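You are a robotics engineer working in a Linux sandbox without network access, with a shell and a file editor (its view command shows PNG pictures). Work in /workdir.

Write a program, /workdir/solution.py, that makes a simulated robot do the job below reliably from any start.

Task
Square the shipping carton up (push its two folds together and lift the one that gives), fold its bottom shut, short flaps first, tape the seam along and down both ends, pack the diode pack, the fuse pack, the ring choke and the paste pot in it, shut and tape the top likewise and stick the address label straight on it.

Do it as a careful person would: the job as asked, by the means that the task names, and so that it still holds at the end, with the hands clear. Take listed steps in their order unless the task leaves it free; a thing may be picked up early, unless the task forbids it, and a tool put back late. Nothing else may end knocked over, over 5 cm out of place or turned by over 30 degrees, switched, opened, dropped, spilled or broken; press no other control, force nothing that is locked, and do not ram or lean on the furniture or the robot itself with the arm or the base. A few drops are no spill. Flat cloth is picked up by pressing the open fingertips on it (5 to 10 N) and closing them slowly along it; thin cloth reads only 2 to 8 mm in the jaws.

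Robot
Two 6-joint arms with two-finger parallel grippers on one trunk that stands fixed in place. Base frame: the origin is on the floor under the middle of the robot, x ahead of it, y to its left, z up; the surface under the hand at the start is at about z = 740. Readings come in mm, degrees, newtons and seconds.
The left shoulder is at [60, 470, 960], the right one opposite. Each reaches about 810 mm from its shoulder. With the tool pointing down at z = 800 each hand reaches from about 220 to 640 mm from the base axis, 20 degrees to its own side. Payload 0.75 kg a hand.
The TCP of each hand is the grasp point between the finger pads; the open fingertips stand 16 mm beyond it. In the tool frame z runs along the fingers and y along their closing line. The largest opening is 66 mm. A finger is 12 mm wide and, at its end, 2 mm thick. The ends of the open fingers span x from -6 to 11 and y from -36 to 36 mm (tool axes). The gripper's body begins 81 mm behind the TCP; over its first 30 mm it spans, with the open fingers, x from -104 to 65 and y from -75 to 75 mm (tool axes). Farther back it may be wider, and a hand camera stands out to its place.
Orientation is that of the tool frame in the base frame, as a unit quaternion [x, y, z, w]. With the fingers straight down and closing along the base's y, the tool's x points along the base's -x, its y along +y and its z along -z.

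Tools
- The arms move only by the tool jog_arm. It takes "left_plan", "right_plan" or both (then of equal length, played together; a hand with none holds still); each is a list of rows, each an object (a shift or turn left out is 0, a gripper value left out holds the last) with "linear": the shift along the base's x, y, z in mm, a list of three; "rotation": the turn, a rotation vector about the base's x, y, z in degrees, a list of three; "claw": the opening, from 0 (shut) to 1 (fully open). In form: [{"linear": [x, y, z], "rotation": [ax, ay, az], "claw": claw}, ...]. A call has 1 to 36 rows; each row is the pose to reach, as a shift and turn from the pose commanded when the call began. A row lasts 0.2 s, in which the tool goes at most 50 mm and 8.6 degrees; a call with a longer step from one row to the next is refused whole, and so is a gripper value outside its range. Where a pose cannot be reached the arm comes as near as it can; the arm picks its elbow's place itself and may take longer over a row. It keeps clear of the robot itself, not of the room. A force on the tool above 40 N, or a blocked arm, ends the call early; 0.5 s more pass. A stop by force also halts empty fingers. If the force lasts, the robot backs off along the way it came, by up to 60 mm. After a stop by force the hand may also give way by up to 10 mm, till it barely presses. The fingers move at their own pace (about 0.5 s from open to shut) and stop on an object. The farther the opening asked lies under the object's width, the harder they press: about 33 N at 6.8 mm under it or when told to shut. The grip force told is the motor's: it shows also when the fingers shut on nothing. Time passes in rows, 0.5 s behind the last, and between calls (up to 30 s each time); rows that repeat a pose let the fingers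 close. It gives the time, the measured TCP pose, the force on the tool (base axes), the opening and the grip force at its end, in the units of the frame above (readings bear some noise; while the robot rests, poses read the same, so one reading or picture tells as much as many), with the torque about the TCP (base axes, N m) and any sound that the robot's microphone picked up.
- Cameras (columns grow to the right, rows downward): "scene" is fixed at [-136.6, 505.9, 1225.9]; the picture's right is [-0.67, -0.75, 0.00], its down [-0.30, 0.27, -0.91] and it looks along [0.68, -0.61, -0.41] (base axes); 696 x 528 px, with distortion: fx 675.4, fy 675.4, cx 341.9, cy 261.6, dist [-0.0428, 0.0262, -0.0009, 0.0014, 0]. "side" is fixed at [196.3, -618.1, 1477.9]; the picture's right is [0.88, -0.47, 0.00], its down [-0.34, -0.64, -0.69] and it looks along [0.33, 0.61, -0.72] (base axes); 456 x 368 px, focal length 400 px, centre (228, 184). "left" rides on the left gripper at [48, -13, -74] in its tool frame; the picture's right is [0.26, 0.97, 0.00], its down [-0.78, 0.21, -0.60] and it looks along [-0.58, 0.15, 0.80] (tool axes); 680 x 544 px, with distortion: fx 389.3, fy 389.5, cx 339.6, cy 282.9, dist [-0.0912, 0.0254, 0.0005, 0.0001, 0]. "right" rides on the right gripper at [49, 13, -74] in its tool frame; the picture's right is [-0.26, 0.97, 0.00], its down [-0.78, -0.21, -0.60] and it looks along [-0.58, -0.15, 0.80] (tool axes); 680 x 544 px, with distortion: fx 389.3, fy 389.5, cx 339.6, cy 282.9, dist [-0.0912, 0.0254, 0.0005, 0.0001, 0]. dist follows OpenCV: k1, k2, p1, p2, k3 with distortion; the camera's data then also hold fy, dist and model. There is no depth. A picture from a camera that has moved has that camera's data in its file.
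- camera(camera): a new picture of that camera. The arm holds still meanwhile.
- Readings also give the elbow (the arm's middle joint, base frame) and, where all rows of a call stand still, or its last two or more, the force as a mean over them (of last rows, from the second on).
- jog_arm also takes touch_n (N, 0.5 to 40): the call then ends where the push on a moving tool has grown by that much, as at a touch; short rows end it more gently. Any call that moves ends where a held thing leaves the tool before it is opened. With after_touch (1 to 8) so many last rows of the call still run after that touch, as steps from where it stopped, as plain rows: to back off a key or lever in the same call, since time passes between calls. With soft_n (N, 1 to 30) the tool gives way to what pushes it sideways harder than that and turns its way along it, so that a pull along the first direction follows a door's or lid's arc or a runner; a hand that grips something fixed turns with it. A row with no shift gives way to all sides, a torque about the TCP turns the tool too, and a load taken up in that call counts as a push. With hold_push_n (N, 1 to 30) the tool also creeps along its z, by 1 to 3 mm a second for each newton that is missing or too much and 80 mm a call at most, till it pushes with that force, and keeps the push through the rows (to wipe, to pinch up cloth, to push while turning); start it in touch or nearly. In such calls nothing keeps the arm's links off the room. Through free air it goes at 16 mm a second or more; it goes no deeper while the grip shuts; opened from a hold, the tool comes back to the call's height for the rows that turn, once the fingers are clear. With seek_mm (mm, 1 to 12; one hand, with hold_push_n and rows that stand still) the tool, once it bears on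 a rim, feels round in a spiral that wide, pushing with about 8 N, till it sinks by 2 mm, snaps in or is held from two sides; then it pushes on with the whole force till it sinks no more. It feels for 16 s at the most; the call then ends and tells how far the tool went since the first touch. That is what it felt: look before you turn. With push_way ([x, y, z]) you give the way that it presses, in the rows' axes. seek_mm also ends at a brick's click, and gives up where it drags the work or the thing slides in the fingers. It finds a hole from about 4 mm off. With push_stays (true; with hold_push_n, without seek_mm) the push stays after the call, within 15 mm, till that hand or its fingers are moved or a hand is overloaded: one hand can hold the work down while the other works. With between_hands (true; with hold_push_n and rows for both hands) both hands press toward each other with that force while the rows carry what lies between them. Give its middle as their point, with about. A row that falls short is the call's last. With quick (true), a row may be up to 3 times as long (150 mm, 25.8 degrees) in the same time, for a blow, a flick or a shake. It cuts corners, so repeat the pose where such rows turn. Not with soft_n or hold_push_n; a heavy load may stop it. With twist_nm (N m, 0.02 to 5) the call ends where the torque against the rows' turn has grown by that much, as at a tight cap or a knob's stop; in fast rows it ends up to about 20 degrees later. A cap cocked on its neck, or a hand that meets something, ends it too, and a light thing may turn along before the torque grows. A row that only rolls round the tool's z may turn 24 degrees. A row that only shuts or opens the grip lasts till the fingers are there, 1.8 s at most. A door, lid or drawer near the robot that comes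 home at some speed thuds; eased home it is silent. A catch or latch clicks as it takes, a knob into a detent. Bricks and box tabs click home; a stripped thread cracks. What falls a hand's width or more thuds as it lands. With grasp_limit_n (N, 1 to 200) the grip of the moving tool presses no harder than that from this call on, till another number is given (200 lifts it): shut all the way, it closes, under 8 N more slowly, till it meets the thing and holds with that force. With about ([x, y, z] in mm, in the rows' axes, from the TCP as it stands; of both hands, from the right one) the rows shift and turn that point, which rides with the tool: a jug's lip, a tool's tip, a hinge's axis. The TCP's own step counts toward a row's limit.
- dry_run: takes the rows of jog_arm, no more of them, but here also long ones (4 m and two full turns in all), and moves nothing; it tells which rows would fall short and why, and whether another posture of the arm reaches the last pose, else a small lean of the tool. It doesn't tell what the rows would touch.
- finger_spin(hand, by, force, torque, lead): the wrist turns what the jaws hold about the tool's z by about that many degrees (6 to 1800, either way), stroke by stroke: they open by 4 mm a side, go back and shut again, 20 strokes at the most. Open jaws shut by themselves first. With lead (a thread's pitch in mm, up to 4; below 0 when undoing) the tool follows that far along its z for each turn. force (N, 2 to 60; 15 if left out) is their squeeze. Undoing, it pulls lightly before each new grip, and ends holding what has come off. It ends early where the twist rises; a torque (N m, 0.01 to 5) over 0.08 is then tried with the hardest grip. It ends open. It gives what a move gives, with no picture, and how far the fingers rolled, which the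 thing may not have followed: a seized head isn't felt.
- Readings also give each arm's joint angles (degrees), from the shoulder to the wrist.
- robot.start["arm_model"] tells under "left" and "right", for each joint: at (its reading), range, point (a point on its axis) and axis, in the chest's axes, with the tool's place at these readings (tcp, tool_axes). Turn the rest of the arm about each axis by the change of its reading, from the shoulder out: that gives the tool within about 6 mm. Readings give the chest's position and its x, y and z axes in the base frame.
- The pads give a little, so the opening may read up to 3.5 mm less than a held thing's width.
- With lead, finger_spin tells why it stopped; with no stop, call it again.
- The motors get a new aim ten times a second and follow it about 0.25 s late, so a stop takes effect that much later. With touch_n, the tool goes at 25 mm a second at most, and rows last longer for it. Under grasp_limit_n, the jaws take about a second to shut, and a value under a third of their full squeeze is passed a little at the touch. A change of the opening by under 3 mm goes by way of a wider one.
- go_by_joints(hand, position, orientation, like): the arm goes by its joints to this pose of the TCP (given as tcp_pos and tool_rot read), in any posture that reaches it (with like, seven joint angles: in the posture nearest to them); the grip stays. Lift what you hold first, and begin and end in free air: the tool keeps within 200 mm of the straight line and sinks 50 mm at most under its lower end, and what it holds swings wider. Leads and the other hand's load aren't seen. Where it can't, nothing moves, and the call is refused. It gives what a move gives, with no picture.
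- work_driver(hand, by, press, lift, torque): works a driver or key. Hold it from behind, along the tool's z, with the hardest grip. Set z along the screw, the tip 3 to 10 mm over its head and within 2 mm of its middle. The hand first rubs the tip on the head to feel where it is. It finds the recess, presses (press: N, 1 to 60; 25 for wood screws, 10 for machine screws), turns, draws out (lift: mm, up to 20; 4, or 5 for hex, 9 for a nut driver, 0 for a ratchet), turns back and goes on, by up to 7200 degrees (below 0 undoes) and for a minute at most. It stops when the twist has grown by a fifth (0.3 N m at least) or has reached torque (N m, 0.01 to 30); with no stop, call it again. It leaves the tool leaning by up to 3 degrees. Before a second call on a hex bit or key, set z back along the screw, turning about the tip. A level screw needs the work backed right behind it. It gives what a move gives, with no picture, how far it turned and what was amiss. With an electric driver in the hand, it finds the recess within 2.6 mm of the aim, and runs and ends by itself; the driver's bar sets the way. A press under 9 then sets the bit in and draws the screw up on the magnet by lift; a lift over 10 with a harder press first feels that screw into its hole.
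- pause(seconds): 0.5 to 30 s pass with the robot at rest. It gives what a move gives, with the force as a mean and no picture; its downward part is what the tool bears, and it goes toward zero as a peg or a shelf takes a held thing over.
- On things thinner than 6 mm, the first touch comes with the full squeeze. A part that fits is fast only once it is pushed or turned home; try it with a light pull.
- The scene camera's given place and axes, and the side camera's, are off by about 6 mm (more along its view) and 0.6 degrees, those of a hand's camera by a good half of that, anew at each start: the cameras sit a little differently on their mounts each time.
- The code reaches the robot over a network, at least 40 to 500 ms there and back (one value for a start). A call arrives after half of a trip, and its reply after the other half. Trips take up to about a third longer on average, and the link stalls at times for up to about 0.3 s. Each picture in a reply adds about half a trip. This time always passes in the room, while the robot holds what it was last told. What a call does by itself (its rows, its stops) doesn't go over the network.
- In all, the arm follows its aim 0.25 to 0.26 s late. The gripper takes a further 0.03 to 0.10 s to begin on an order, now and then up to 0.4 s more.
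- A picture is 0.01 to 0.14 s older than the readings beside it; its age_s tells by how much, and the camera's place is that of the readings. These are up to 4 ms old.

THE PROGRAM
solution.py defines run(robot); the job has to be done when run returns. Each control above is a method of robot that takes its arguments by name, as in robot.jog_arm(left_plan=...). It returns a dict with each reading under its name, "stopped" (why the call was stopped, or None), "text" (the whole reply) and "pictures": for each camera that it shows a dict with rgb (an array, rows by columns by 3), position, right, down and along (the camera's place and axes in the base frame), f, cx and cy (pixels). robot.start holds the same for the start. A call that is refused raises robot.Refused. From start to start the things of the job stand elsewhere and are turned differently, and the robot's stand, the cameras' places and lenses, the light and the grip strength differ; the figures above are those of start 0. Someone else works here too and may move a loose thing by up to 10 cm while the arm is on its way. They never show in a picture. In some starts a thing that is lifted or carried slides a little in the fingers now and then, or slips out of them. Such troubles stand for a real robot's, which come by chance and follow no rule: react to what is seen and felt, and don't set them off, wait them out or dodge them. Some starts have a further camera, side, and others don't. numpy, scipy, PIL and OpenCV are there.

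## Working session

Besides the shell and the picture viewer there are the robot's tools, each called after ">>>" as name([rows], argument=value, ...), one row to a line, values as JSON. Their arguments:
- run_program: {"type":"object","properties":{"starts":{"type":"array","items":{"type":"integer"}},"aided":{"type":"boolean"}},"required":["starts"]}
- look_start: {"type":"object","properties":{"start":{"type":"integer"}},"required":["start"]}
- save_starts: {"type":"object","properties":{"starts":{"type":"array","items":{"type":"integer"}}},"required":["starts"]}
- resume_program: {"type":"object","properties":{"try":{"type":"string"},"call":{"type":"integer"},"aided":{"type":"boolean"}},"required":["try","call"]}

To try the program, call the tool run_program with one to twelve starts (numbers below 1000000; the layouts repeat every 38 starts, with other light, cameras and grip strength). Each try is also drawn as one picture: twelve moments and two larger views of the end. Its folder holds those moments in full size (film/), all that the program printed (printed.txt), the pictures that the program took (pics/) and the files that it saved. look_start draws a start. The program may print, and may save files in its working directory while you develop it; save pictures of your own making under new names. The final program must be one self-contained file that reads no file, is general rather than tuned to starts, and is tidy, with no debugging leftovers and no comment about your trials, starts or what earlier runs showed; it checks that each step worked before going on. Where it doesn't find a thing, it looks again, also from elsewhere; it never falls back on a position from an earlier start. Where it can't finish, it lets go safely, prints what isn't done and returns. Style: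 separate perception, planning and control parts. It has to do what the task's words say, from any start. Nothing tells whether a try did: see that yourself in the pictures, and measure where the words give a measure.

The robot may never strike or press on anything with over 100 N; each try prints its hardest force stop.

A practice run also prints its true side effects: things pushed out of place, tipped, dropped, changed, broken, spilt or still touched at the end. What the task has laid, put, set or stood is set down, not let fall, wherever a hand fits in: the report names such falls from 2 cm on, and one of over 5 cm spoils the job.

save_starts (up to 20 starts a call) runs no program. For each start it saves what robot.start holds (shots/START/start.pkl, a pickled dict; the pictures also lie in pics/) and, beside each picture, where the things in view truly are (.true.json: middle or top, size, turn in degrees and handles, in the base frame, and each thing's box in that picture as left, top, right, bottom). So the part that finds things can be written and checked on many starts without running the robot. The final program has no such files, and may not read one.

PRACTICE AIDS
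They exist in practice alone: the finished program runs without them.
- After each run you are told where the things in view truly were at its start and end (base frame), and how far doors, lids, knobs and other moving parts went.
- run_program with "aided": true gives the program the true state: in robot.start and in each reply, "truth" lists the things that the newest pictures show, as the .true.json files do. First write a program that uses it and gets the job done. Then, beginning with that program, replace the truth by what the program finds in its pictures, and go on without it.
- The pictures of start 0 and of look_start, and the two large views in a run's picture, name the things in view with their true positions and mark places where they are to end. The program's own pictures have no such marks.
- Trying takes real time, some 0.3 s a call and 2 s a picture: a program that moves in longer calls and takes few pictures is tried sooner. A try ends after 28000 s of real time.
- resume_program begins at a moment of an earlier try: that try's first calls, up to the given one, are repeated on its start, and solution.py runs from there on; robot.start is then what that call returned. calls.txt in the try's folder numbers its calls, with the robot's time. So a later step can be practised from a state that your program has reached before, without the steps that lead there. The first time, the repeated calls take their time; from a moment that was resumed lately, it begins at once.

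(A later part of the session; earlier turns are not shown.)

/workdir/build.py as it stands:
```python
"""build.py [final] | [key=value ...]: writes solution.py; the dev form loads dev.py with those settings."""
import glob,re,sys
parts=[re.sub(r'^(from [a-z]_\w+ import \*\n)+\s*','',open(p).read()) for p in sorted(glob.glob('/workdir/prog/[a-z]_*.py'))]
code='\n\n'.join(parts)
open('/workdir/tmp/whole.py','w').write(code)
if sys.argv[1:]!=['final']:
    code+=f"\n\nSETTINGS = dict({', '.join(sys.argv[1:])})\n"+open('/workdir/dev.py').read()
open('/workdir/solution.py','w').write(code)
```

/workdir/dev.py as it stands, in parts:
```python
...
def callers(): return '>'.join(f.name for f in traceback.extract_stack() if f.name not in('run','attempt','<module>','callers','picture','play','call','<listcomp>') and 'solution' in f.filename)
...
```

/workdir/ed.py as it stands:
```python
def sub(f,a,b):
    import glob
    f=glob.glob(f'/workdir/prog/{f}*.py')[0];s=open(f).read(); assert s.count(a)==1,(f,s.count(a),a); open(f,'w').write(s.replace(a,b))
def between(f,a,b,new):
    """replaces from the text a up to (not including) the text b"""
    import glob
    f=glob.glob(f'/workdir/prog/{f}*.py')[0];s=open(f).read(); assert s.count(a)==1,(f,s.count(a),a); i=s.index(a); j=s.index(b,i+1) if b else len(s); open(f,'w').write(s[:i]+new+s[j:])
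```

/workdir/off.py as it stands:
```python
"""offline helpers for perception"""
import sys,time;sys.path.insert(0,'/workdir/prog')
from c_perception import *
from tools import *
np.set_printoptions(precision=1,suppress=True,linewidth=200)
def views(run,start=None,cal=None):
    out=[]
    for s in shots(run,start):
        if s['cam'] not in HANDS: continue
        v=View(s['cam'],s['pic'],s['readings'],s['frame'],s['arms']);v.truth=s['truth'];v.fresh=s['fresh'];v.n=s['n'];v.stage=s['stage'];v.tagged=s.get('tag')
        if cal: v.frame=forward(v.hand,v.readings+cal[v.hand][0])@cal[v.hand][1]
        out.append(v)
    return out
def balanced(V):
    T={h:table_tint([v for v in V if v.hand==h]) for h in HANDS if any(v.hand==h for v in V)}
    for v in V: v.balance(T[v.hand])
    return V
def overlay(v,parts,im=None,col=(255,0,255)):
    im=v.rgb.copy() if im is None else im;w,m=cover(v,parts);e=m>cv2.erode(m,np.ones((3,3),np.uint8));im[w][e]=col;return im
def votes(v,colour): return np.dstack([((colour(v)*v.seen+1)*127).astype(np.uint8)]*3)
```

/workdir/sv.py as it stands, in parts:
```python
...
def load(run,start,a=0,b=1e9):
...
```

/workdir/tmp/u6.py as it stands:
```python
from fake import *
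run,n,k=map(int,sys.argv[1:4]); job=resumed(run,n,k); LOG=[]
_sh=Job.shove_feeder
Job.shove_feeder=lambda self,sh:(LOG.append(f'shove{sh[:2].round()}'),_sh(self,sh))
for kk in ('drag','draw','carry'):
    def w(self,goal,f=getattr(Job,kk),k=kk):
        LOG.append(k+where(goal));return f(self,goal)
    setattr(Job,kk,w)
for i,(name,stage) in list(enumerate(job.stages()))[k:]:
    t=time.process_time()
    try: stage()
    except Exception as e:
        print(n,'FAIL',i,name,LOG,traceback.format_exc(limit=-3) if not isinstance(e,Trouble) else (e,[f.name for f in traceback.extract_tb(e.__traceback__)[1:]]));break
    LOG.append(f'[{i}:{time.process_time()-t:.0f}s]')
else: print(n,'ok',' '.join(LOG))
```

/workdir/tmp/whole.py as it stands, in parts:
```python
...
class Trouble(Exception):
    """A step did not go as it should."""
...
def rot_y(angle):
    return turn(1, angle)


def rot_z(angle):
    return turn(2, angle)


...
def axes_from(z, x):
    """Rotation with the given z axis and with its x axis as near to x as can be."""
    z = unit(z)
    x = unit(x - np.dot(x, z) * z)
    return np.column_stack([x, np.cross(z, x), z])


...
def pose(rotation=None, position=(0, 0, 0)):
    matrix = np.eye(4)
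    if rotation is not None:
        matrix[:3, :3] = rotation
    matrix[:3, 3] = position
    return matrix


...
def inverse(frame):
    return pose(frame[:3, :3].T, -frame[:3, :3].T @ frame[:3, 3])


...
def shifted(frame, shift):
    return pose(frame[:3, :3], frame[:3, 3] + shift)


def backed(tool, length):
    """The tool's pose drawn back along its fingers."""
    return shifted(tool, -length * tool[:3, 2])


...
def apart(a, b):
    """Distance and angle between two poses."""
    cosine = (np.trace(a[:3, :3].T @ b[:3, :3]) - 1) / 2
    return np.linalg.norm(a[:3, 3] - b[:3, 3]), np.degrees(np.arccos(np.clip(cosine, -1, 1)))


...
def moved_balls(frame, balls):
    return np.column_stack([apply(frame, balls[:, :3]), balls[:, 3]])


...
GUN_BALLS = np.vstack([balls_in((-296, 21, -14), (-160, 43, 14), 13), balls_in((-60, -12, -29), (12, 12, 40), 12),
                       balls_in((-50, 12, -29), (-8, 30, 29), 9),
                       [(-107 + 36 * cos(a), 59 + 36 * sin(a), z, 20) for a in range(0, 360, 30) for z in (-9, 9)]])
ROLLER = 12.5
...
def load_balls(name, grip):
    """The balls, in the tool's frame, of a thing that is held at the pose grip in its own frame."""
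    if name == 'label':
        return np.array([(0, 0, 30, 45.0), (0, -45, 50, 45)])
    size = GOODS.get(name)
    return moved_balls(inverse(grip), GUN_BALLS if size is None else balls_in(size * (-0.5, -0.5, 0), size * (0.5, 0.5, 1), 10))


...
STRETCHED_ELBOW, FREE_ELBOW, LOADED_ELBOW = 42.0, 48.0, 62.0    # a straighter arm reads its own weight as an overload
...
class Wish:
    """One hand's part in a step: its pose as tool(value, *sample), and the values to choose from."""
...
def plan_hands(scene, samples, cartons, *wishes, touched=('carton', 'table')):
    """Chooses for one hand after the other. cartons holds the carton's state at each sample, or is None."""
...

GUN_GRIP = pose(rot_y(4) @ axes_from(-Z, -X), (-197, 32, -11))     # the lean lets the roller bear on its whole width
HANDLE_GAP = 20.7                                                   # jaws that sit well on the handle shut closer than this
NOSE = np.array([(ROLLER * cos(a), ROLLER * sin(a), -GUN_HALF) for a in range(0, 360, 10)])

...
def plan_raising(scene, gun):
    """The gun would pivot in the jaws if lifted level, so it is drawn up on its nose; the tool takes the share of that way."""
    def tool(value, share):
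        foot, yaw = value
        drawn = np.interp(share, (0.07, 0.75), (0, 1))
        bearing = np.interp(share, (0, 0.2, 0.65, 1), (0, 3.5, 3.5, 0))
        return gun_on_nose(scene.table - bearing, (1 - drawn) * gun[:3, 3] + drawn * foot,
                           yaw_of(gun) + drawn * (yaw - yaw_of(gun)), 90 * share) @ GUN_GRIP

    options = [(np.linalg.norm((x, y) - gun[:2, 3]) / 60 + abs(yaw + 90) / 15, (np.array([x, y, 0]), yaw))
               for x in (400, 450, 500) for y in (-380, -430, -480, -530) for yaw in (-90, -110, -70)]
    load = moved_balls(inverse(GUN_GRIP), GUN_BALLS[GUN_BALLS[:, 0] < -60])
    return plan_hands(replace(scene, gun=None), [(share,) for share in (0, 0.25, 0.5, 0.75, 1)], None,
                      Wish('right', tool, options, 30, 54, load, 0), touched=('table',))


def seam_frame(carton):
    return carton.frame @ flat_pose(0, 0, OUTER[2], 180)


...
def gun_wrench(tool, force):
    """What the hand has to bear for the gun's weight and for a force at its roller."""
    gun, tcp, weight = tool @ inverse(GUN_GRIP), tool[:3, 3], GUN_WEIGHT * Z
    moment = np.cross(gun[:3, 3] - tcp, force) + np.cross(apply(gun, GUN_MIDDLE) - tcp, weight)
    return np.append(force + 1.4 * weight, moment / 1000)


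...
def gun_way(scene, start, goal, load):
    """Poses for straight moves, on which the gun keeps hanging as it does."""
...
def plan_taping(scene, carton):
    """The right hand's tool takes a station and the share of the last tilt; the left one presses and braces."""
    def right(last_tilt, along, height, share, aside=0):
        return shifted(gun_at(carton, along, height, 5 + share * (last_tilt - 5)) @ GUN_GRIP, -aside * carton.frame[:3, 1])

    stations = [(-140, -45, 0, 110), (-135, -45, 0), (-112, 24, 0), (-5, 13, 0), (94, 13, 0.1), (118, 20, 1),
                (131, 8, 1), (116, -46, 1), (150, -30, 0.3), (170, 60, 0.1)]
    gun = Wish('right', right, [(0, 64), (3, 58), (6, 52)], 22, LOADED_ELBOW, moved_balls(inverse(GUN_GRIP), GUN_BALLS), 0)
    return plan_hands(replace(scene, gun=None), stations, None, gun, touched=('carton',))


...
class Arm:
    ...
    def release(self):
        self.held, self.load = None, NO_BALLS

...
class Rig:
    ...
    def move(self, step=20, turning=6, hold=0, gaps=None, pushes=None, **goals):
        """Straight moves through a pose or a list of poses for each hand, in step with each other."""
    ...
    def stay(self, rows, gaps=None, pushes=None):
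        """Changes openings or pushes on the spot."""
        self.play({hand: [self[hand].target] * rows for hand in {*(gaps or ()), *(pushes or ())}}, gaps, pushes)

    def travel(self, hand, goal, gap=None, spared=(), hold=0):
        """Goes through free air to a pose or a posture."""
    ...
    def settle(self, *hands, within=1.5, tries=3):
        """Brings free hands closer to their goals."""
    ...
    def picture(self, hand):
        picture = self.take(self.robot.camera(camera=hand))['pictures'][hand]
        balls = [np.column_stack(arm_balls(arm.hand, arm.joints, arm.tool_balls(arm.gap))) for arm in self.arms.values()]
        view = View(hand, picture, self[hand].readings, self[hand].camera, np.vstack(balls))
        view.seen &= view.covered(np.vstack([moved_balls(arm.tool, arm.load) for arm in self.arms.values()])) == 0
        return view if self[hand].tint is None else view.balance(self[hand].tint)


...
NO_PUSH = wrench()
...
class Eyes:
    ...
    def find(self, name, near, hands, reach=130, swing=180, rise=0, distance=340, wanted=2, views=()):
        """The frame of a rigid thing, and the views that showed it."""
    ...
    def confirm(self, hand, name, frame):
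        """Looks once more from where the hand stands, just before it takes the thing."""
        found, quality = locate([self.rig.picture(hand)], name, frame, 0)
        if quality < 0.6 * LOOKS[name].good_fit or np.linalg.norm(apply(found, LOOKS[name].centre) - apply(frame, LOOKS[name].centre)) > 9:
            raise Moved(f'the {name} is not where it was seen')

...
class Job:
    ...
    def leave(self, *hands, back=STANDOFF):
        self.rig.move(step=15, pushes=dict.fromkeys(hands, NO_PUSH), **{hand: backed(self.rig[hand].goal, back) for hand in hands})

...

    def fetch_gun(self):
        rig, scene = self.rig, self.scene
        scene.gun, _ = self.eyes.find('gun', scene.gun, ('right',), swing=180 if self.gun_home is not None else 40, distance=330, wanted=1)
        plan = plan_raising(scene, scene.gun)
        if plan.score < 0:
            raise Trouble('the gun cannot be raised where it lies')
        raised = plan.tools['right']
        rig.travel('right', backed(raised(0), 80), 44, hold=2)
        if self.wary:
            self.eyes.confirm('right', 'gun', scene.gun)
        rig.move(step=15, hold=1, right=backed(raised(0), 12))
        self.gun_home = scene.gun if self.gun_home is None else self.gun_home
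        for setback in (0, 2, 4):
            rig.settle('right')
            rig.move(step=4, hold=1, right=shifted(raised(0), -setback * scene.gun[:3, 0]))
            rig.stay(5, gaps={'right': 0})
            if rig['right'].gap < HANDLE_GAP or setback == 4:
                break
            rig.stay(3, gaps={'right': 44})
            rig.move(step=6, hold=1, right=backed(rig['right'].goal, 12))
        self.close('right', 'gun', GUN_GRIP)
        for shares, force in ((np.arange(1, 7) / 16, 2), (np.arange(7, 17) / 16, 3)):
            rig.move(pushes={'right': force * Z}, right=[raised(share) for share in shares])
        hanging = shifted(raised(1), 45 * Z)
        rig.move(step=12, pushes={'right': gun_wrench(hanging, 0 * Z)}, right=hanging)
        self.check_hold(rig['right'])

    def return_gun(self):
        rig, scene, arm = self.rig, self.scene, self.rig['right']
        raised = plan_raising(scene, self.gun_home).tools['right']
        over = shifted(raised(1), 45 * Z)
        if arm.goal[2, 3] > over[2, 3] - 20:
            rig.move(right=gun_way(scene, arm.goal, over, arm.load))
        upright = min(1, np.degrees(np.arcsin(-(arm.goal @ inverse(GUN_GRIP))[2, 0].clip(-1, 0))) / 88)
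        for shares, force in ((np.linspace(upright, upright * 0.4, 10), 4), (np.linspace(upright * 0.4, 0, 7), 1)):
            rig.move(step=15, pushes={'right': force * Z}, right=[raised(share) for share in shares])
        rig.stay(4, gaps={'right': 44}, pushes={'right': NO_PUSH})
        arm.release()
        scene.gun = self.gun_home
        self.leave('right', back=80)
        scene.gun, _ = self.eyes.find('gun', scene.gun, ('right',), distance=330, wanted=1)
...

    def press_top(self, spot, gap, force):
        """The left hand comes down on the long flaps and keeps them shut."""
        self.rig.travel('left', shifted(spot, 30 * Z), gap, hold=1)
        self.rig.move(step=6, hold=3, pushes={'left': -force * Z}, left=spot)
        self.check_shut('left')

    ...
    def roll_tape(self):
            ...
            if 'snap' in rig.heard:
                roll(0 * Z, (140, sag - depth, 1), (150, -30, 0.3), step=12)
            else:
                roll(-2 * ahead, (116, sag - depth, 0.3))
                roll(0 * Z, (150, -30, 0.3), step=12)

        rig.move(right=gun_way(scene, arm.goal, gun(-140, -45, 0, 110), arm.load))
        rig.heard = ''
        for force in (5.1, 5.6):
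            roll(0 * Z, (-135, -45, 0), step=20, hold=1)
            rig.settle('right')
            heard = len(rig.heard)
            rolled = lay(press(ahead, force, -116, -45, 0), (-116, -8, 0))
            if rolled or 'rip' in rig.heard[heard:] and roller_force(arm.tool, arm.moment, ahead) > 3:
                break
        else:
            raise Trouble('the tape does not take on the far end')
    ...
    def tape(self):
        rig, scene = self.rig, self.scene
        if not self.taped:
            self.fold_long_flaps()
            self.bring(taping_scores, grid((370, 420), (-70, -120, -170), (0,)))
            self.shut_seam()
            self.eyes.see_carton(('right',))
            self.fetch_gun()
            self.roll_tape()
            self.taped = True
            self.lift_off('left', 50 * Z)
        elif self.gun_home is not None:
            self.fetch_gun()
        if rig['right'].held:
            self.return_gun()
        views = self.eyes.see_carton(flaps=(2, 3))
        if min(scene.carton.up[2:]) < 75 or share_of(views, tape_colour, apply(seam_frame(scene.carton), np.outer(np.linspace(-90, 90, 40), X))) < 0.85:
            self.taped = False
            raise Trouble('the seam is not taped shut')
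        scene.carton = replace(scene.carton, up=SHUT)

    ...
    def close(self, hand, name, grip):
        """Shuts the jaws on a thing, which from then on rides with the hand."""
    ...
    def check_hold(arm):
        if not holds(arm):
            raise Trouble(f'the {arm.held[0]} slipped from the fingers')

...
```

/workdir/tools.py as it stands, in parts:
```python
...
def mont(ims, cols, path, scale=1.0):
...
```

```bash
cd /workdir; cp -r prog prog_72
cat > tmp/e1.py <<'E'
from ed import *
sub('d_s',"""GUN_GRIP = pose(rot_y(4) @ axes_from(-Z, -X), (-197, 32, -11))     # the lean lets the roller bear on its whole width
HANDLE_GAP = 20.7                                                   # jaws that sit well on the handle shut closer than this
""","""BENCH_GRIP = pose(axes_from(-Z, -X), (-197, 32, -11))   # as deep as the bench lets the fingers go
GUN_GRIP = pose(axes_from(-Z, -X), (-200, 32, -35))     # deep enough for the roller's push not to pry the jaws open
STANDING_TILT = -41                                     # the gun stands by itself, on its roller and its roll
""")
sub('d_s',"90 * share) @ GUN_GRIP","90 * share) @ BENCH_GRIP")
sub('d_s',"load = moved_balls(inverse(GUN_GRIP), GUN_BALLS[GUN_BALLS[:, 0] < -60])","load = moved_balls(inverse(BENCH_GRIP), GUN_BALLS[GUN_BALLS[:, 0] < -60])")
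sub('d_s',"def seam_frame(carton):",'''def plan_standing(scene, near):
    """Where the gun can be stood up and taken anew; the tool takes the gun's tilt, its height and the grip."""
    def tool(value, tilt, height, grip):
        foot, yaw = value
        return pose(rot_z(yaw) @ rot_y(90) @ rot_z(tilt), (*foot, scene.table + ROLLER + height)) @ grip

    options = [(np.linalg.norm((x, y) - near[:2]) / 60 + abs(yaw + 110) / 15, ((x, y), yaw))
               for x in (375, 400, 430) for y in (-380, -430, -480, -530) for yaw in (-110, -130)]
    samples = [(0, 45, BENCH_GRIP), (STANDING_TILT, 0, BENCH_GRIP), (STANDING_TILT, 0, GUN_GRIP)]
    return plan_hands(replace(scene, gun=None), samples, None, Wish('right', tool, options, 44, LOADED_ELBOW, load_balls('gun', BENCH_GRIP), 0),
                      touched=('table',))


def seam_frame(carton):''')
between('f_',"    def fetch_gun(self):","    def press_top(self",'''    def fetch_gun(self):
        rig, scene = self.rig, self.scene
        scene.gun, _ = self.eyes.find('gun', scene.gun, ('right',), swing=180 if self.gun_home is not None else 40, distance=330, wanted=1)
        plan = plan_raising(scene, scene.gun)
        if plan.score < 0:
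            raise Trouble('the gun cannot be raised where it lies')
        raised = plan.tools['right']
        rig.travel('right', backed(raised(0), 80), 44, hold=2)
        if self.wary:
            self.eyes.confirm('right', 'gun', scene.gun)
        rig.move(step=15, hold=1, right=backed(raised(0), 12))
        rig.settle('right')
        rig.move(step=4, hold=1, right=raised(0))
        self.gun_home = scene.gun if self.gun_home is None else self.gun_home
        self.close('right', 'gun', BENCH_GRIP)
        for shares, force in ((np.arange(1, 7) / 16, 2), (np.arange(7, 17) / 16, 3)):
            rig.move(pushes={'right': force * Z}, right=[raised(share) for share in shares])
        self.hang_gun(shifted(raised(1), 45 * Z))

    def hang_gun(self, *way):
        self.rig.move(step=12, pushes={'right': gun_wrench(way[-1], 0 * Z)}, right=list(way))
        self.check_hold(self.rig['right'])

    def regrip_gun(self, grip):
        """Stands the gun on its roller and its roll, and takes it anew."""
        rig, scene, arm = self.rig, self.scene, self.rig['right']
        held, stood = arm.held[1], plan_standing(scene, self.gun_home[:3, 3]).tools['right']
        self.hang_gun(*gun_way(scene, arm.goal, stood(0, 45, held), arm.load))
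        self.hang_gun(stood(STANDING_TILT, 14, held))
        rig.settle('right')
        rig.move(step=4, hold=2, pushes={'right': NO_PUSH}, right=stood(STANDING_TILT, 0, held))
        rig.stay(4, gaps={'right': 44})
        arm.release()
        rig.move(step=5, hold=1, right=stood(STANDING_TILT, 0, grip))
        rig.settle('right')
        self.close('right', 'gun', grip)
        self.hang_gun(stood(STANDING_TILT, 20, grip), stood(0, 45, grip))

    def return_gun(self):
        rig, scene, arm = self.rig, self.scene, self.rig['right']
        self.regrip_gun(BENCH_GRIP)
        raised = plan_raising(scene, self.gun_home).tools['right']
        self.hang_gun(shifted(raised(1), 45 * Z))
        for shares, force in ((np.linspace(1, 0.4, 10), 4), (np.linspace(0.4, 0, 7), 1)):
            rig.move(step=15, pushes={'right': force * Z}, right=[raised(share) for share in shares])
        rig.stay(4, gaps={'right': 44}, pushes={'right': NO_PUSH})
        arm.release()
        scene.gun = self.gun_home
        self.leave('right', back=80)
        scene.gun, _ = self.eyes.find('gun', scene.gun, ('right',), distance=330, wanted=1)
        distance, angle = apart(scene.gun, self.gun_home)
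        if distance > 35 or angle > 20:
            raise Trouble('the gun is not back in its place')
        self.gun_home = None

''')
sub('f_',"""            self.fetch_gun()
            self.roll_tape()""","""            self.fetch_gun()
            self.regrip_gun(GUN_GRIP)
            self.roll_tape()""")
sub('f_',"for force in (5.1, 5.6):","for force in (5.6, 6.4):")
sub('d_s',"[(0, 64), (3, 58), (6, 52)]","[(0, 70), (2, 64), (6, 58), (10, 52)]")
E
./py tmp/e1.py; cat ed.py; grep "== 8" runs/072_start4/out.txt runs/072_start9/out.txt; ls shots/4/pics shots/9/pics | grep side; python build.py final; timeout 280 ./py tmp/u6.py 72 4 16
```

```text
def sub(f,a,b):
    import glob
    f=glob.glob(f'/workdir/prog/{f}*.py')[0];s=open(f).read(); assert s.count(a)==1,(f,s.count(a),a); open(f,'w').write(s.replace(a,b))
def between(f,a,b,new):
    """replaces from the text a up to (not including) the text b"""
    import glob
    f=glob.glob(f'/workdir/prog/{f}*.py')[0];s=open(f).read(); assert s.count(a)==1,(f,s.count(a),a); i=s.index(a); j=s.index(b,i+1) if b else len(s); open(f,'w').write(s[:i]+new+s[j:])
runs/072_start4/out.txt:== 8 taping the bottom call 211 t0 real 972
runs/072_start9/out.txt:== 8 taping the bottom call 214 t0 real 994
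000_side.json
000_side.png
000_side.true.json
000_side.json
000_side.png
000_side.true.json
4 ok [16:4s] carry(404,-130,-25) [17:5s] shove[ -9. -60.] [18:1s]
```

```bash
cd /workdir; cat > patch.py <<'E'
def _room(self):
    self.fetch_gun(); self.regrip_gun(GUN_GRIP); self.rig.picture('right'); self.return_gun()
Job.make_room=_room
_hang=Job.hang_gun
def hang(self,*w):
    _hang(self,*w); self.rig.picture('right')
Job.hang_gun=hang
_close=Job.close
def close(self,*a):
    if 'regrip' in callers(): self.rig.picture('right')
    _close(self,*a)
Job.close=close
E
python build.py until=3 once=1 "snap=('regrip_gun>stay',)" "cams=('scene','side')"
```

```text
(no output)
```

>>> run_program(starts=[4,9,7], aided=true)

```text
start 4: the program ran to its end; ended at 226 s after 101 calls; force stops 0; side effects: none; picture: runs/073_start4/film.png
truly, at the start (base frame, mm): shipping carton middle [447.0, -115.0, 742.0], turned -86.0 degrees; diode pack middle [558.0, 207.0, 759.0], turned -90.0 degrees; shipping carton inside top [408.0, -118.0, 813.0], turned -86.0 degrees; fuse pack middle [558.0, 110.0, 760.0], turned -90.0 degrees; ring choke middle [482.0, 210.0, 756.0], turned -90.0 degrees; paste pot middle [482.0, 115.0, 760.0], turned -90.0 degrees; address label middle [323.0, 167.0, 815.0], turned -84.0 degrees; label feeder middle [348.0, 170.0, 777.0], turned -84.0 degrees; goods tray middle [520.0, 165.0, 746.0], turned -90.0 degrees; shipping carton left bottom flap middle [368.0, -90.0, 748.0], turned to 0.0 degrees (shut 90.0, open 0.0); shipping carton front bottom flap middle [366.0, -121.0, 742.0], turned to 0.0 degrees (shut 90.0, open 0.0); shipping carton back bottom flap middle [375.0, -260.0, 751.0], turned to 0.0 degrees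 (shut 90.0, open 0.0); shipping carton left wall middle [445.0, -85.0, 748.0], turned to 2.0 degrees (shut 90.0, open 0.0); shipping carton right bottom flap middle [381.0, -290.0, 744.0], turned to -0.0 degrees (shut 90.0, open 0.0); shipping carton back wall middle [457.0, -255.0, 751.0], turned to 178.0 degrees (shut 90.0, open 0.0); shipping carton left top flap middle [523.0, -80.0, 748.0], turned to 0.0 degrees (shut 90.0, open 0.0)
truly, at the end (base frame, mm): shipping carton middle [447.0, -115.0, 742.0], turned -86.0 degrees; diode pack middle [558.0, 207.0, 759.0], turned -90.0 degrees; shipping carton inside top [408.0, -118.0, 813.0], turned -86.0 degrees; fuse pack middle [558.0, 110.0, 760.0], turned -90.0 degrees; ring choke middle [482.0, 210.0, 756.0], turned -90.0 degrees; paste pot middle [482.0, 115.0, 760.0], turned -90.0 degrees; address label middle [323.0, 167.0, 815.0], turned -84.0 degrees; red tape gun middle [437.0, -527.0, 769.0], turned -18.0 degrees; label feeder middle [348.0, 170.0, 777.0], turned -84.0 degrees; shipping carton left bottom flap middle [368.0, -90.0, 748.0], turned to 0.0 degrees (shut 90.0, open 0.0); shipping carton left wall middle [445.0, -85.0, 748.0], turned to 2.0 degrees (shut 90.0, open 0.0); shipping carton front bottom flap middle [366.0, -121.0, 742.0], turned to 0.0 degrees (shut 90.0, open 0.0); shipping carton left top flap middle [523.0, -80.0, 748.0], turned to 0.0 degrees (shut 90.0, open 0.0); shipping carton right bottom flap middle [381.0, -290.0, 744.0], turned to -0.0 degrees (shut 90.0, open 0.0); shipping carton front top flap middle [529.0, -110.0, 742.0], turned to 0.0 degrees (shut 90.0, open 0.0); goods tray middle [520.0, 165.0, 746.0], turned -90.0 degrees
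truly, parts that move: shipping carton left bottom flap turns from 90 (shut) to 0 (open) degrees: 0 at the start, 0 to 0 on the way, 0 at the end; shipping carton front bottom flap turns from 90 (shut) to 0 (open) degrees: 0 at the start, 0 to 0 on the way, 0 at the end; shipping carton back bottom flap turns from 90 (shut) to 0 (open) degrees: 0 at the start, 0 to 0 on the way, 0 at the end; shipping carton left wall turns from 90 (shut) to 0 (open) degrees: 2 at the start, 2 to 2 on the way, 2 at the end; shipping carton right bottom flap turns from 90 (shut) to 0 (open) degrees: -0 at the start, -0 to -0 on the way, -0 at the end; shipping carton back wall turns from 90 (shut) to 0 (open) degrees: 178 at the start, 178 to 178 on the way, 178 at the end; shipping carton left top flap turns from 90 (shut) to 0 (open) degrees: 0 at the start, 0 to 0 on the way, 0 at the end; shipping carton right wall turns from 90 (shut) to 0 (open) degrees: 2 at the start, 2 to 2 on the way, 2 at the end

start 9: the program ran to its end; ended at 218 s after 104 calls; force stops 0; side effects: none; picture: runs/073_start9/film.png
truly, at the start (base frame, mm): shipping carton middle [477.0, -53.0, 742.0], turned -90.0 degrees; diode pack middle [532.0, 250.0, 759.0], turned -2.0 degrees; shipping carton inside top [437.0, -53.0, 813.0], turned -90.0 degrees; fuse pack middle [629.0, 246.0, 760.0], turned -2.0 degrees; ring choke middle [525.0, 174.0, 756.0], turned -2.0 degrees; paste pot middle [620.0, 170.0, 760.0], turned -2.0 degrees; address label middle [352.0, 260.0, 815.0], turned -92.0 degrees; label feeder middle [378.0, 259.0, 777.0], turned -92.0 degrees; shipping carton back bottom flap middle [396.0, -193.0, 751.0], turned to 0.0 degrees (shut 90.0, open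 0.0); shipping carton front bottom flap middle [395.0, -53.0, 742.0], turned to 0.0 degrees (shut 90.0, open 0.0); shipping carton left bottom flap middle [399.0, -23.0, 748.0], turned to 0.0 degrees (shut 90.0, open 0.0); shipping carton right bottom flap middle [400.0, -223.0, 744.0], turned to -0.0 degrees (shut 90.0, open 0.0); goods tray middle [572.0, 210.0, 746.0], turned -2.0 degrees; shipping carton back wall middle [477.0, -193.0, 751.0], turned to 178.0 degrees (shut 90.0, open 0.0); shipping carton left wall middle [477.0, -23.0, 748.0], turned to 2.0 degrees (shut 90.0, open 0.0); shipping carton right wall middle [478.0, -223.0, 744.0], turned to 2.0 degrees (shut 90.0, open 0.0)
truly, at the end (base frame, mm): shipping carton middle [477.0, -53.0, 742.0], turned -90.0 degrees; diode pack middle [532.0, 250.0, 759.0], turned -2.0 degrees; shipping carton inside top [437.0, -53.0, 813.0], turned -90.0 degrees; fuse pack middle [629.0, 246.0, 760.0], turned -2.0 degrees; ring choke middle [525.0, 174.0, 756.0], turned -2.0 degrees; paste pot middle [620.0, 170.0, 760.0], turned -2.0 degrees; address label middle [352.0, 260.0, 815.0], turned -92.0 degrees; shipping carton left bottom flap middle [399.0, -23.0, 748.0], turned to 0.0 degrees (shut 90.0, open 0.0); red tape gun middle [526.0, -472.0, 769.0], turned 0.0 degrees; shipping carton front bottom flap middle [395.0, -53.0, 742.0], turned to 0.0 degrees (shut 90.0, open 0.0); shipping carton left wall middle [477.0, -23.0, 748.0], turned to 2.0 degrees (shut 90.0, open 0.0); shipping carton left top flap middle [554.0, -22.0, 748.0], turned to 0.0 degrees (shut 90.0, open 0.0); shipping carton front top flap middle [558.0, -52.0, 742.0], turned to 0.0 degrees (shut 90.0, open 0.0); shipping carton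 back bottom flap middle [396.0, -193.0, 751.0], turned to 0.0 degrees (shut 90.0, open 0.0); label feeder middle [378.0, 259.0, 777.0], turned -92.0 degrees; shipping carton back wall middle [477.0, -193.0, 751.0], turned to 178.0 degrees (shut 90.0, open 0.0)
truly, parts that move: shipping carton back bottom flap turns from 90 (shut) to 0 (open) degrees: 0 at the start, 0 to 0 on the way, 0 at the end; shipping carton front bottom flap turns from 90 (shut) to 0 (open) degrees: 0 at the start, 0 to 0 on the way, 0 at the end; shipping carton left bottom flap turns from 90 (shut) to 0 (open) degrees: 0 at the start, 0 to 0 on the way, 0 at the end; shipping carton right bottom flap turns from 90 (shut) to 0 (open) degrees: -0 at the start, -0 to -0 on the way, -0 at the end; shipping carton back wall turns from 90 (shut) to 0 (open) degrees: 178 at the start, 178 to 178 on the way, 178 at the end; shipping carton left wall turns from 90 (shut) to 0 (open) degrees: 2 at the start, 2 to 2 on the way, 2 at the end; shipping carton right wall turns from 90 (shut) to 0 (open) degrees: 2 at the start, 2 to 2 on the way, 2 at the end; shipping carton right top flap turns from 90 (shut) to 0 (open) degrees: -0 at the start, -0 to -0 on the way, -0 at the end

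start 7: the program ran to its end; ended at 227 s after 111 calls; force stops 0; side effects: none; picture: runs/073_start7/film.png
truly, at the start (base frame, mm): shipping carton middle [467.0, -67.0, 742.0], turned -88.0 degrees; diode pack middle [575.0, 209.0, 759.0], turned 100.0 degrees; shipping carton inside top [427.0, -68.0, 813.0], turned -88.0 degrees; fuse pack middle [558.0, 305.0, 760.0], turned 100.0 degrees; ring choke middle [650.0, 219.0, 756.0], turned 100.0 degrees; paste pot middle [634.0, 313.0, 760.0], turned 100.0 degrees; address label middle [343.0, 219.0, 815.0], turned -92.0 degrees; label feeder middle [369.0, 219.0, 777.0], turned -92.0 degrees; goods tray middle [605.0, 257.0, 746.0], turned 100.0 degrees; shipping carton left bottom flap middle [389.0, -39.0, 748.0], turned to 0.0 degrees (shut 90.0, open 0.0); shipping carton front bottom flap middle [386.0, -70.0, 742.0], turned to 0.0 degrees (shut 90.0, open 0.0); shipping carton back bottom flap middle [391.0, -209.0, 751.0], turned to 0.0 degrees (shut 90.0, open 0.0); shipping carton left wall middle [466.0, -36.0, 748.0], turned to 2.0 degrees (shut 90.0, open 0.0); shipping carton back wall middle [472.0, -206.0, 751.0], turned to 178.0 degrees (shut 90.0, open 0.0); shipping carton left top flap middle [543.0, -34.0, 748.0], turned to 0.0 degrees (shut 90.0, open 0.0); shipping carton front top flap middle [548.0, -64.0, 742.0], turned to 0.0 degrees (shut 90.0, open 0.0)
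truly, at the end (base frame, mm): shipping carton middle [467.0, -67.0, 742.0], turned -88.0 degrees; diode pack middle [575.0, 209.0, 759.0], turned 100.0 degrees; shipping carton inside top [427.0, -68.0, 813.0], turned -88.0 degrees; fuse pack middle [558.0, 305.0, 760.0], turned 100.0 degrees; ring choke middle [650.0, 219.0, 756.0], turned 100.0 degrees; paste pot middle [634.0, 313.0, 760.0], turned 100.0 degrees; address label middle [343.0, 219.0, 815.0], turned -92.0 degrees; shipping carton left bottom flap middle [389.0, -39.0, 748.0], turned to 0.0 degrees (shut 90.0, open 0.0); red tape gun middle [584.0, -468.0, 769.0], turned 8.0 degrees; shipping carton front bottom flap middle [386.0, -70.0, 742.0], turned to 0.0 degrees (shut 90.0, open 0.0); shipping carton left wall middle [466.0, -36.0, 748.0], turned to 2.0 degrees (shut 90.0, open 0.0); label feeder middle [369.0, 219.0, 777.0], turned -92.0 degrees; shipping carton left top flap middle [543.0, -34.0, 748.0], turned to 0.0 degrees (shut 90.0, open 0.0); shipping carton front top flap middle [548.0, -64.0, 742.0], turned to 0.0 degrees (shut 90.0, open 0.0); shipping carton back bottom flap middle [391.0, -209.0, 751.0], turned to 0.0 degrees (shut 90.0, open 0.0); shipping carton back wall middle [472.0, -206.0, 751.0], turned to 178.0 degrees (shut 90.0, open 0.0)
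truly, parts that move: shipping carton left bottom flap turns from 90 (shut) to 0 (open) degrees: 0 at the start, 0 to 0 on the way, 0 at the end; shipping carton front bottom flap turns from 90 (shut) to 0 (open) degrees: 0 at the start, 0 to 0 on the way, 0 at the end; shipping carton back bottom flap turns from 90 (shut) to 0 (open) degrees: 0 at the start, 0 to 0 on the way, 0 at the end; shipping carton left wall turns from 90 (shut) to 0 (open) degrees: 2 at the start, 2 to 2 on the way, 2 at the end; shipping carton back wall turns from 90 (shut) to 0 (open) degrees: 178 at the start, 178 to 178 on the way, 178 at the end; shipping carton left top flap turns from 90 (shut) to 0 (open) degrees: 0 at the start, 0 to 0 on the way, 0 at the end; shipping carton front top flap turns from 90 (shut) to 0 (open) degrees: 0 at the start, 0 to 0 on the way, 0 at the end; shipping carton back top flap turns from 90 (shut) to 0 (open) degrees: 0 at the start, 0 to 0 on the way, 0 at the end
```

```bash
cd /workdir; for s in 4 9 7; do tail -3 runs/073_start$s/out.txt | cut -c1-200; grep -E "_room" runs/073_start$s/trace.txt | sed -E 's/_room>//; s/c\[[^]]*\]y[-0-9]+t[0-9]+//; s/>move//; s/\[ +/[/g; s/ +/ /g; s/[a-z]+=[-0-9]+ //g' | cut -c1-170 | tail -n +3 | head -$([ $s = 4 ] && echo 34 || echo 18); done
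```

```text
== 1 finding the things call 36 t114 real 124
== 2 making room call 52 t0 real 167
== end call 101 t0 real 293 cpu 16
== 1 finding the things call 36 t108 real 119
== 2 making room call 52 t0 real 160
== end call 104 t0 real 289 cpu 15
== 1 finding the things call 36 t109 real 117
== 2 making room call 56 t0 real 170
== end call 111 t0 real 299 cpu 14
```

```bash
cd /workdir; for s in 4 9 7; do awk '$1>52' runs/073_start$s/trace.txt | grep -v "look\|settle" | sed -E 's/_room>//; s/ t[0-9]+ / /; s/c\[[^]]*\]y[-0-9]+t[0-9]+//; s/>move//; s/\[ +/[/g; s/ +/ /g; s/[a-z]+=[-0-9]+ //g' | cut -c1-170 | tail -n +3 | head -$([ $s = 4 ] && echo 30 || echo 22); echo; done
```

```text
58 fetch_gun |r [379 -529 739] e[-2 0 -1] F[-1 0 4] g44.1/0 gun:[438 -528 769]y-19t0 intool[-53 20 -14] M-0.11
59 fetch_gun>close>stay |r [379 -529 739] e[-2 0 -1] F[-2 0 4] g19.4/23 gun:[438 -528 769]y-19t0 intool[-53 20 -14] M0.08
60 fetch_gun |r [477 -425 853] e[0 -2 -1] F[-11 0 -1] g19.4/23 gun:[523 -467 845]y-60t35 intool[-51 19 -10] M0.05
61 fetch_gun |r [528 -545 950] e[-2 -2 0] F[-8 6 0] g19.4/23 gun:[535 -572 894]y110t91 intool[-53 17 -7] M0.14
62 fetch_gun>hang_gun |r [530 -545 994] e[1 -2 -2] F[2 -2 -12] g19.4/23 gun:[538 -572 938]y88t92 intool[-53 17 -7] M0.15
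64 regrip_gun>hang_gun |r [418 -531 996] e[1 -1 0] F[6 -6 -11] g19.4/23 gun:[415 -559 939]y67t92 intool[-54 16 -7] M0.08
66 regrip_gun>hang_gun |r [511 -611 895] e[0 -2 0] F[-6 6 1] g19.4/23 gun:[476 -612 841]y138t93 intool[-55 15 -7] M-0.15
70 regrip_gun |r [513 -609 882] e[1 0 2] F[-4 3 5] g19.4/23 gun:[478 -610 828]y138t93 intool[-55 16 -7] M0.22
71 regrip_gun>stay |r [512 -609 882] e[1 0 1] F[-4 5 4] g43.6/0 gun:[479 -609 827]y140t90 intool[-55 16 -6] M0.01
74 regrip_gun |r [529 -591 883] e[1 1 0] F[3 -2 -7] g43.6/0 gun:[479 -609 827]y140t90 intool[-57 16 -30] M-0.03
76 regrip_gun>close>stay |r [529 -591 883] e[1 1 1] F[2 -2 -1] g15.6/23 gun:[479 -609 828]y140t90 intool[-57 15 -30] M0.00
77 regrip_gun>hang_gun |r [433 -510 999] e[1 1 0] F[8 -6 -10] g15.6/23 gun:[415 -555 939]y72t91 intool[-57 15 -30] M0.11
80 return_gun>regrip_gun>hang_gun |r [433 -510 999] e[0 1 1] F[7 -5 -10] g15.5/23 gun:[415 -555 939]y70t91 intool[-57 16 -30] M0.10
82 return_gun>regrip_gun>hang_gun |r [529 -591 898] e[0 1 1] F[-6 4 1] g15.5/23 gun:[478 -608 842]y139t90 intool[-58 15 -30] M-0.21
85 return_gun>regrip_gun |r [530 -592 883] e[1 0 0] F[-3 4 4] g15.5/22 gun:[478 -609 827]y140t90 intool[-58 15 -30] M0.07
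86 return_gun>regrip_gun>stay |r [529 -592 882] e[1 0 0] F[-4 3 4] g43.5/0 gun:[478 -608 827]y140t90 intool[-58 14 -29] M0.02
89 return_gun>regrip_gun |r [511 -610 881] e[0 -1 1] F[0 0 3] g43.5/0 gun:[478 -608 827]y140t90 intool[-56 14 -4] M0.04
91 return_gun>regrip_gun>close>stay |r [511 -610 881] e[0 -1 0] F[2 -1 3] g21.5/23 gun:[477 -608 827]y140t90 intool[-56 14 -4] M0.04
92 return_gun>regrip_gun>hang_gun |r [418 -529 995] e[1 1 0] F[7 -6 -10] g21.5/23 gun:[416 -554 938]y124t90 intool[-54 15 -4] M0.10
94 return_gun>hang_gun |r [531 -542 996] e[1 0 0] F[-8 6 -1] g21.5/23 gun:[539 -566 939]y108t90 intool[-54 16 -3] M0.04
96 return_gun |r [486 -417 860] e[-1 3 -1] F[13 -1 -5] g21.5/23 gun:[527 -461 847]y-65t35 intool[-51 18 -8] M0.14
97 return_gun |r [379 -529 743] e[-2 1 3] F[-4 0 22] g21.5/23 gun:[438 -528 771]y-18t2 intool[-53 20 -12] M0.06
98 return_gun>stay |r [377 -529 739] e[-3 1 -1] F[-4 0 10] g43.5/0 gun:[437 -527 769]y-18t0 intool[-53 21 -15] M-0.02
99 return_gun>leave |r [380 -529 820] e[-1 0 0] F[0 0 -6] g43.6/0 gun:[437 -527 769]y-18t0 intool[-50 21 67] M0.06

58 fetch_gun |r [462 -491 745] e[0 0 1] F[3 0 5] g44.1/0 gun:[527 -470 769]y0t0 intool[-62 21 -8] M-0.05
59 fetch_gun>close>stay |r [462 -492 744] e[-1 -1 0] F[4 0 4] g20.0/21 gun:[527 -470 769]y0t0 intool[-62 22 -9] M-0.03
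60 fetch_gun |r [484 -358 857] e[0 -1 -1] F[-10 0 0] g20.0/22 gun:[546 -389 844]y-50t34 intool[-57 27 -9] M-0.00
61 fetch_gun |r [479 -493 954] e[0 0 0] F[-8 5 0] g20.0/21 gun:[497 -517 895]y99t92 intool[-56 26 -1] M0.16
62 fetch_gun>hang_gun |r [479 -493 999] e[0 -1 0] F[1 -1 -10] g20.0/21 gun:[498 -517 940]y86t92 intool[-56 26 0] M0.11
64 regrip_gun>hang_gun |r [441 -365 1000] e[2 0 1] F[10 -1 -10] g20.0/21 gun:[459 -389 941]y83t93 intool[-56 25 0] M0.17
66 regrip_gun>hang_gun |r [556 -408 901] e[1 -1 3] F[-8 3 1] g20.0/21 gun:[535 -418 843]y156t93 intool[-51 26 0] M-0.20
69 regrip_gun |r [557 -409 885] e[1 -1 1] F[-5 2 6] g20.0/21 gun:[535 -418 828]y156t94 intool[-51 25 -1] M0.15
70 regrip_gun>stay |r [556 -408 884] e[1 0 0] F[-5 2 4] g44.2/0 gun:[537 -418 827]y156t90 intool[-49 26 0] M-0.01
73 regrip_gun |r [565 -386 883] e[0 0 -3] F[-8 2 4] g44.2/0 gun:[537 -418 827]y156t90 intool[-50 25 -24] M-0.05
76 regrip_gun>close>stay |r [566 -386 884] e[1 0 -2] F[4 -2 -1] g15.4/21 gun:[535 -417 827]y156t90 intool[-52 24 -24] M-0.08
77 regrip_gun>hang_gun |r [450 -344 1002] e[2 -1 0] F[9 -3 -10] g15.3/21 gun:[458 -389 942]y79t93 intool[-57 24 -24] M0.06
80 return_gun>regrip_gun>hang_gun |r [450 -344 1002] e[2 -1 1] F[10 -2 -10] g15.3/22 gun:[458 -389 942]y79t93 intool[-57 24 -24] M0.09
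82 return_gun>regrip_gun>hang_gun |r [564 -385 902] e[-1 1 2] F[-9 3 1] g15.3/22 gun:[533 -416 845]y156t90 intool[-52 24 -24] M-0.18
87 return_gun>regrip_gun |r [565 -386 884] e[0 0 -2] F[-8 2 5] g15.3/21 gun:[535 -418 828]y156t90 intool[-51 24 -24] M0.02
88 return_gun>regrip_gun>stay |r [565 -386 884] e[0 0 -2] F[-6 2 4] g44.5/0 gun:[535 -418 827]y156t90 intool[-52 24 -24] M0.01
91 return_gun>regrip_gun |r [554 -408 881] e[-1 0 -3] F[4 -1 0] g44.5/0 gun:[535 -418 827]y156t90 intool[-47 24 0] M-0.01
94 return_gun>regrip_gun>close>stay |r [555 -408 884] e[0 0 0] F[5 -2 -2] g21.9/21 gun:[535 -418 828]y156t90 intool[-49 25 0] M-0.05
95 return_gun>regrip_gun>hang_gun |r [440 -367 1000] e[0 -1 1] F[8 -4 -10] g21.9/21 gun:[458 -390 942]y62t93 intool[-55 25 1] M0.09
97 return_gun>hang_gun |r [480 -494 1001] e[0 -1 3] F[-7 6 -2] g21.9/21 gun:[498 -517 944]y56t93 intool[-55 25 0] M0.07
99 return_gun |r [490 -353 869] e[1 1 4] F[1 1 0] g22.0/21 gun:[546 -388 853]y-56t38 intool[-56 25 -8] M0.22
100 return_gun |r [461 -492 746] e[-1 -1 2] F[10 1 -5] g22.0/21 gun:[526 -472 770]y0t1 intool[-61 20 -9] M0.01

64 fetch_gun |r [526 -492 742] e[-1 0 1] F[0 0 5] g44.2/0 gun:[583 -467 769]y8t0 intool[-57 17 -11] M-0.02
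65 fetch_gun>close>stay |r [525 -492 742] e[-1 0 1] F[-6 0 4] g21.8/34 gun:[582 -466 769]y8t0 intool[-57 18 -11] M-0.02
66 fetch_gun |r [465 -323 853] e[-1 -2 -2] F[-4 -2 -5] g21.8/33 gun:[528 -344 844]y-37t34 intool[-55 20 -11] M0.09
67 fetch_gun |r [432 -381 951] e[0 1 0] F[-8 3 -1] g21.7/33 gun:[453 -403 895]y114t92 intool[-53 22 -5] M0.15
68 fetch_gun>hang_gun |r [432 -381 998] e[0 1 2] F[1 1 -11] g21.7/33 gun:[454 -403 941]y96t93 intool[-54 22 -5] M0.10
70 regrip_gun>hang_gun |r [439 -365 998] e[-1 1 2] F[8 -2 -10] g21.7/33 gun:[451 -391 942]y84t93 intool[-53 21 -4] M0.09
72 regrip_gun>hang_gun |r [555 -407 898] e[0 0 3] F[-8 3 0] g21.7/33 gun:[529 -419 845]y155t94 intool[-51 19 -4] M-0.17
75 regrip_gun |r [554 -407 882] e[-1 0 1] F[-7 2 6] g21.7/33 gun:[528 -419 828]y155t94 intool[-51 20 -4] M0.16
76 regrip_gun>stay |r [555 -408 881] e[0 0 -1] F[-6 2 4] g43.7/0 gun:[530 -415 827]y159t90 intool[-51 19 0] M0.02
79 regrip_gun |r [565 -386 880] e[0 0 -3] F[-7 1 2] g43.7/0 gun:[530 -415 827]y159t90 intool[-52 18 -23] M-0.04
84 regrip_gun>close>stay |r [565 -386 883] e[-1 0 0] F[3 -1 0] g17.0/33 gun:[529 -415 827]y159t90 intool[-55 19 -24] M0.06
85 regrip_gun>hang_gun |r [447 -343 999] e[-1 0 0] F[9 -3 -11] g17.0/33 gun:[452 -386 939]y86t91 intool[-57 20 -23] M0.04
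88 return_gun>regrip_gun>hang_gun |r [447 -343 999] e[-1 0 0] F[8 -3 -10] g17.0/33 gun:[452 -386 939]y87t91 intool[-57 20 -23] M0.08
90 return_gun>regrip_gun>hang_gun |r [565 -387 899] e[0 -1 2] F[-9 4 1] g17.0/33 gun:[530 -416 844]y159t91 intool[-54 19 -24] M-0.19
94 return_gun>regrip_gun |r [566 -386 883] e[0 0 -1] F[-8 1 7] g17.0/33 gun:[530 -414 827]y158t90 intool[-54 19 -23] M0.16
95 return_gun>regrip_gun>stay |r [566 -385 882] e[0 0 -2] F[-6 0 4] g43.8/0 gun:[530 -414 827]y159t90 intool[-54 18 -23] M0.02
98 return_gun>regrip_gun |r [554 -406 877] e[-1 2 -4] F[4 0 2] g43.8/0 gun:[530 -414 827]y159t90 intool[-48 18 0] M0.01
101 return_gun>regrip_gun>close>stay |r [556 -407 881] e[0 1 0] F[-1 1 1] g21.5/33 gun:[530 -414 827]y159t90 intool[-52 19 1] M0.01
102 return_gun>regrip_gun>hang_gun |r [440 -368 998] e[1 -2 1] F[8 -5 -9] g21.5/34 gun:[453 -388 940]y104t91 intool[-55 19 1] M0.09
104 return_gun>hang_gun |r [433 -384 998] e[1 -2 2] F[-8 4 -2] g21.5/33 gun:[453 -400 941]y106t91 intool[-54 21 0] M0.04
106 return_gun |r [465 -312 867] e[-1 1 5] F[-13 -2 2] g21.5/33 gun:[522 -336 849]y-42t36 intool[-56 19 -4] M0.25
107 return_gun |r [527 -494 749] e[1 -1 8] F[8 -1 3] g21.5/33 gun:[585 -468 770]y8t2 intool[-58 17 -5] M-0.21
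```

```bash
cd /workdir; cat > tmp/v1.py <<'E'
from sv import *
V=[v for v in load(73,4,60,80)]
print([(v.n,v.tag[-30:]) for v in V])
mont([tag(v.rgb.copy(),str(v.n)) for v in (V[0],V[3],V[4])],3,'tmp/a.png',.65)
E
./py tmp/v1.py
```

```text
[(63, 'fetch_gun>init'), (65, 'regrip_gun>init'), (67, 'regrip_gun>init'), (75, 'regrip_gun>init'), (78, 'regrip_gun>init'), (79, 'init')]
```

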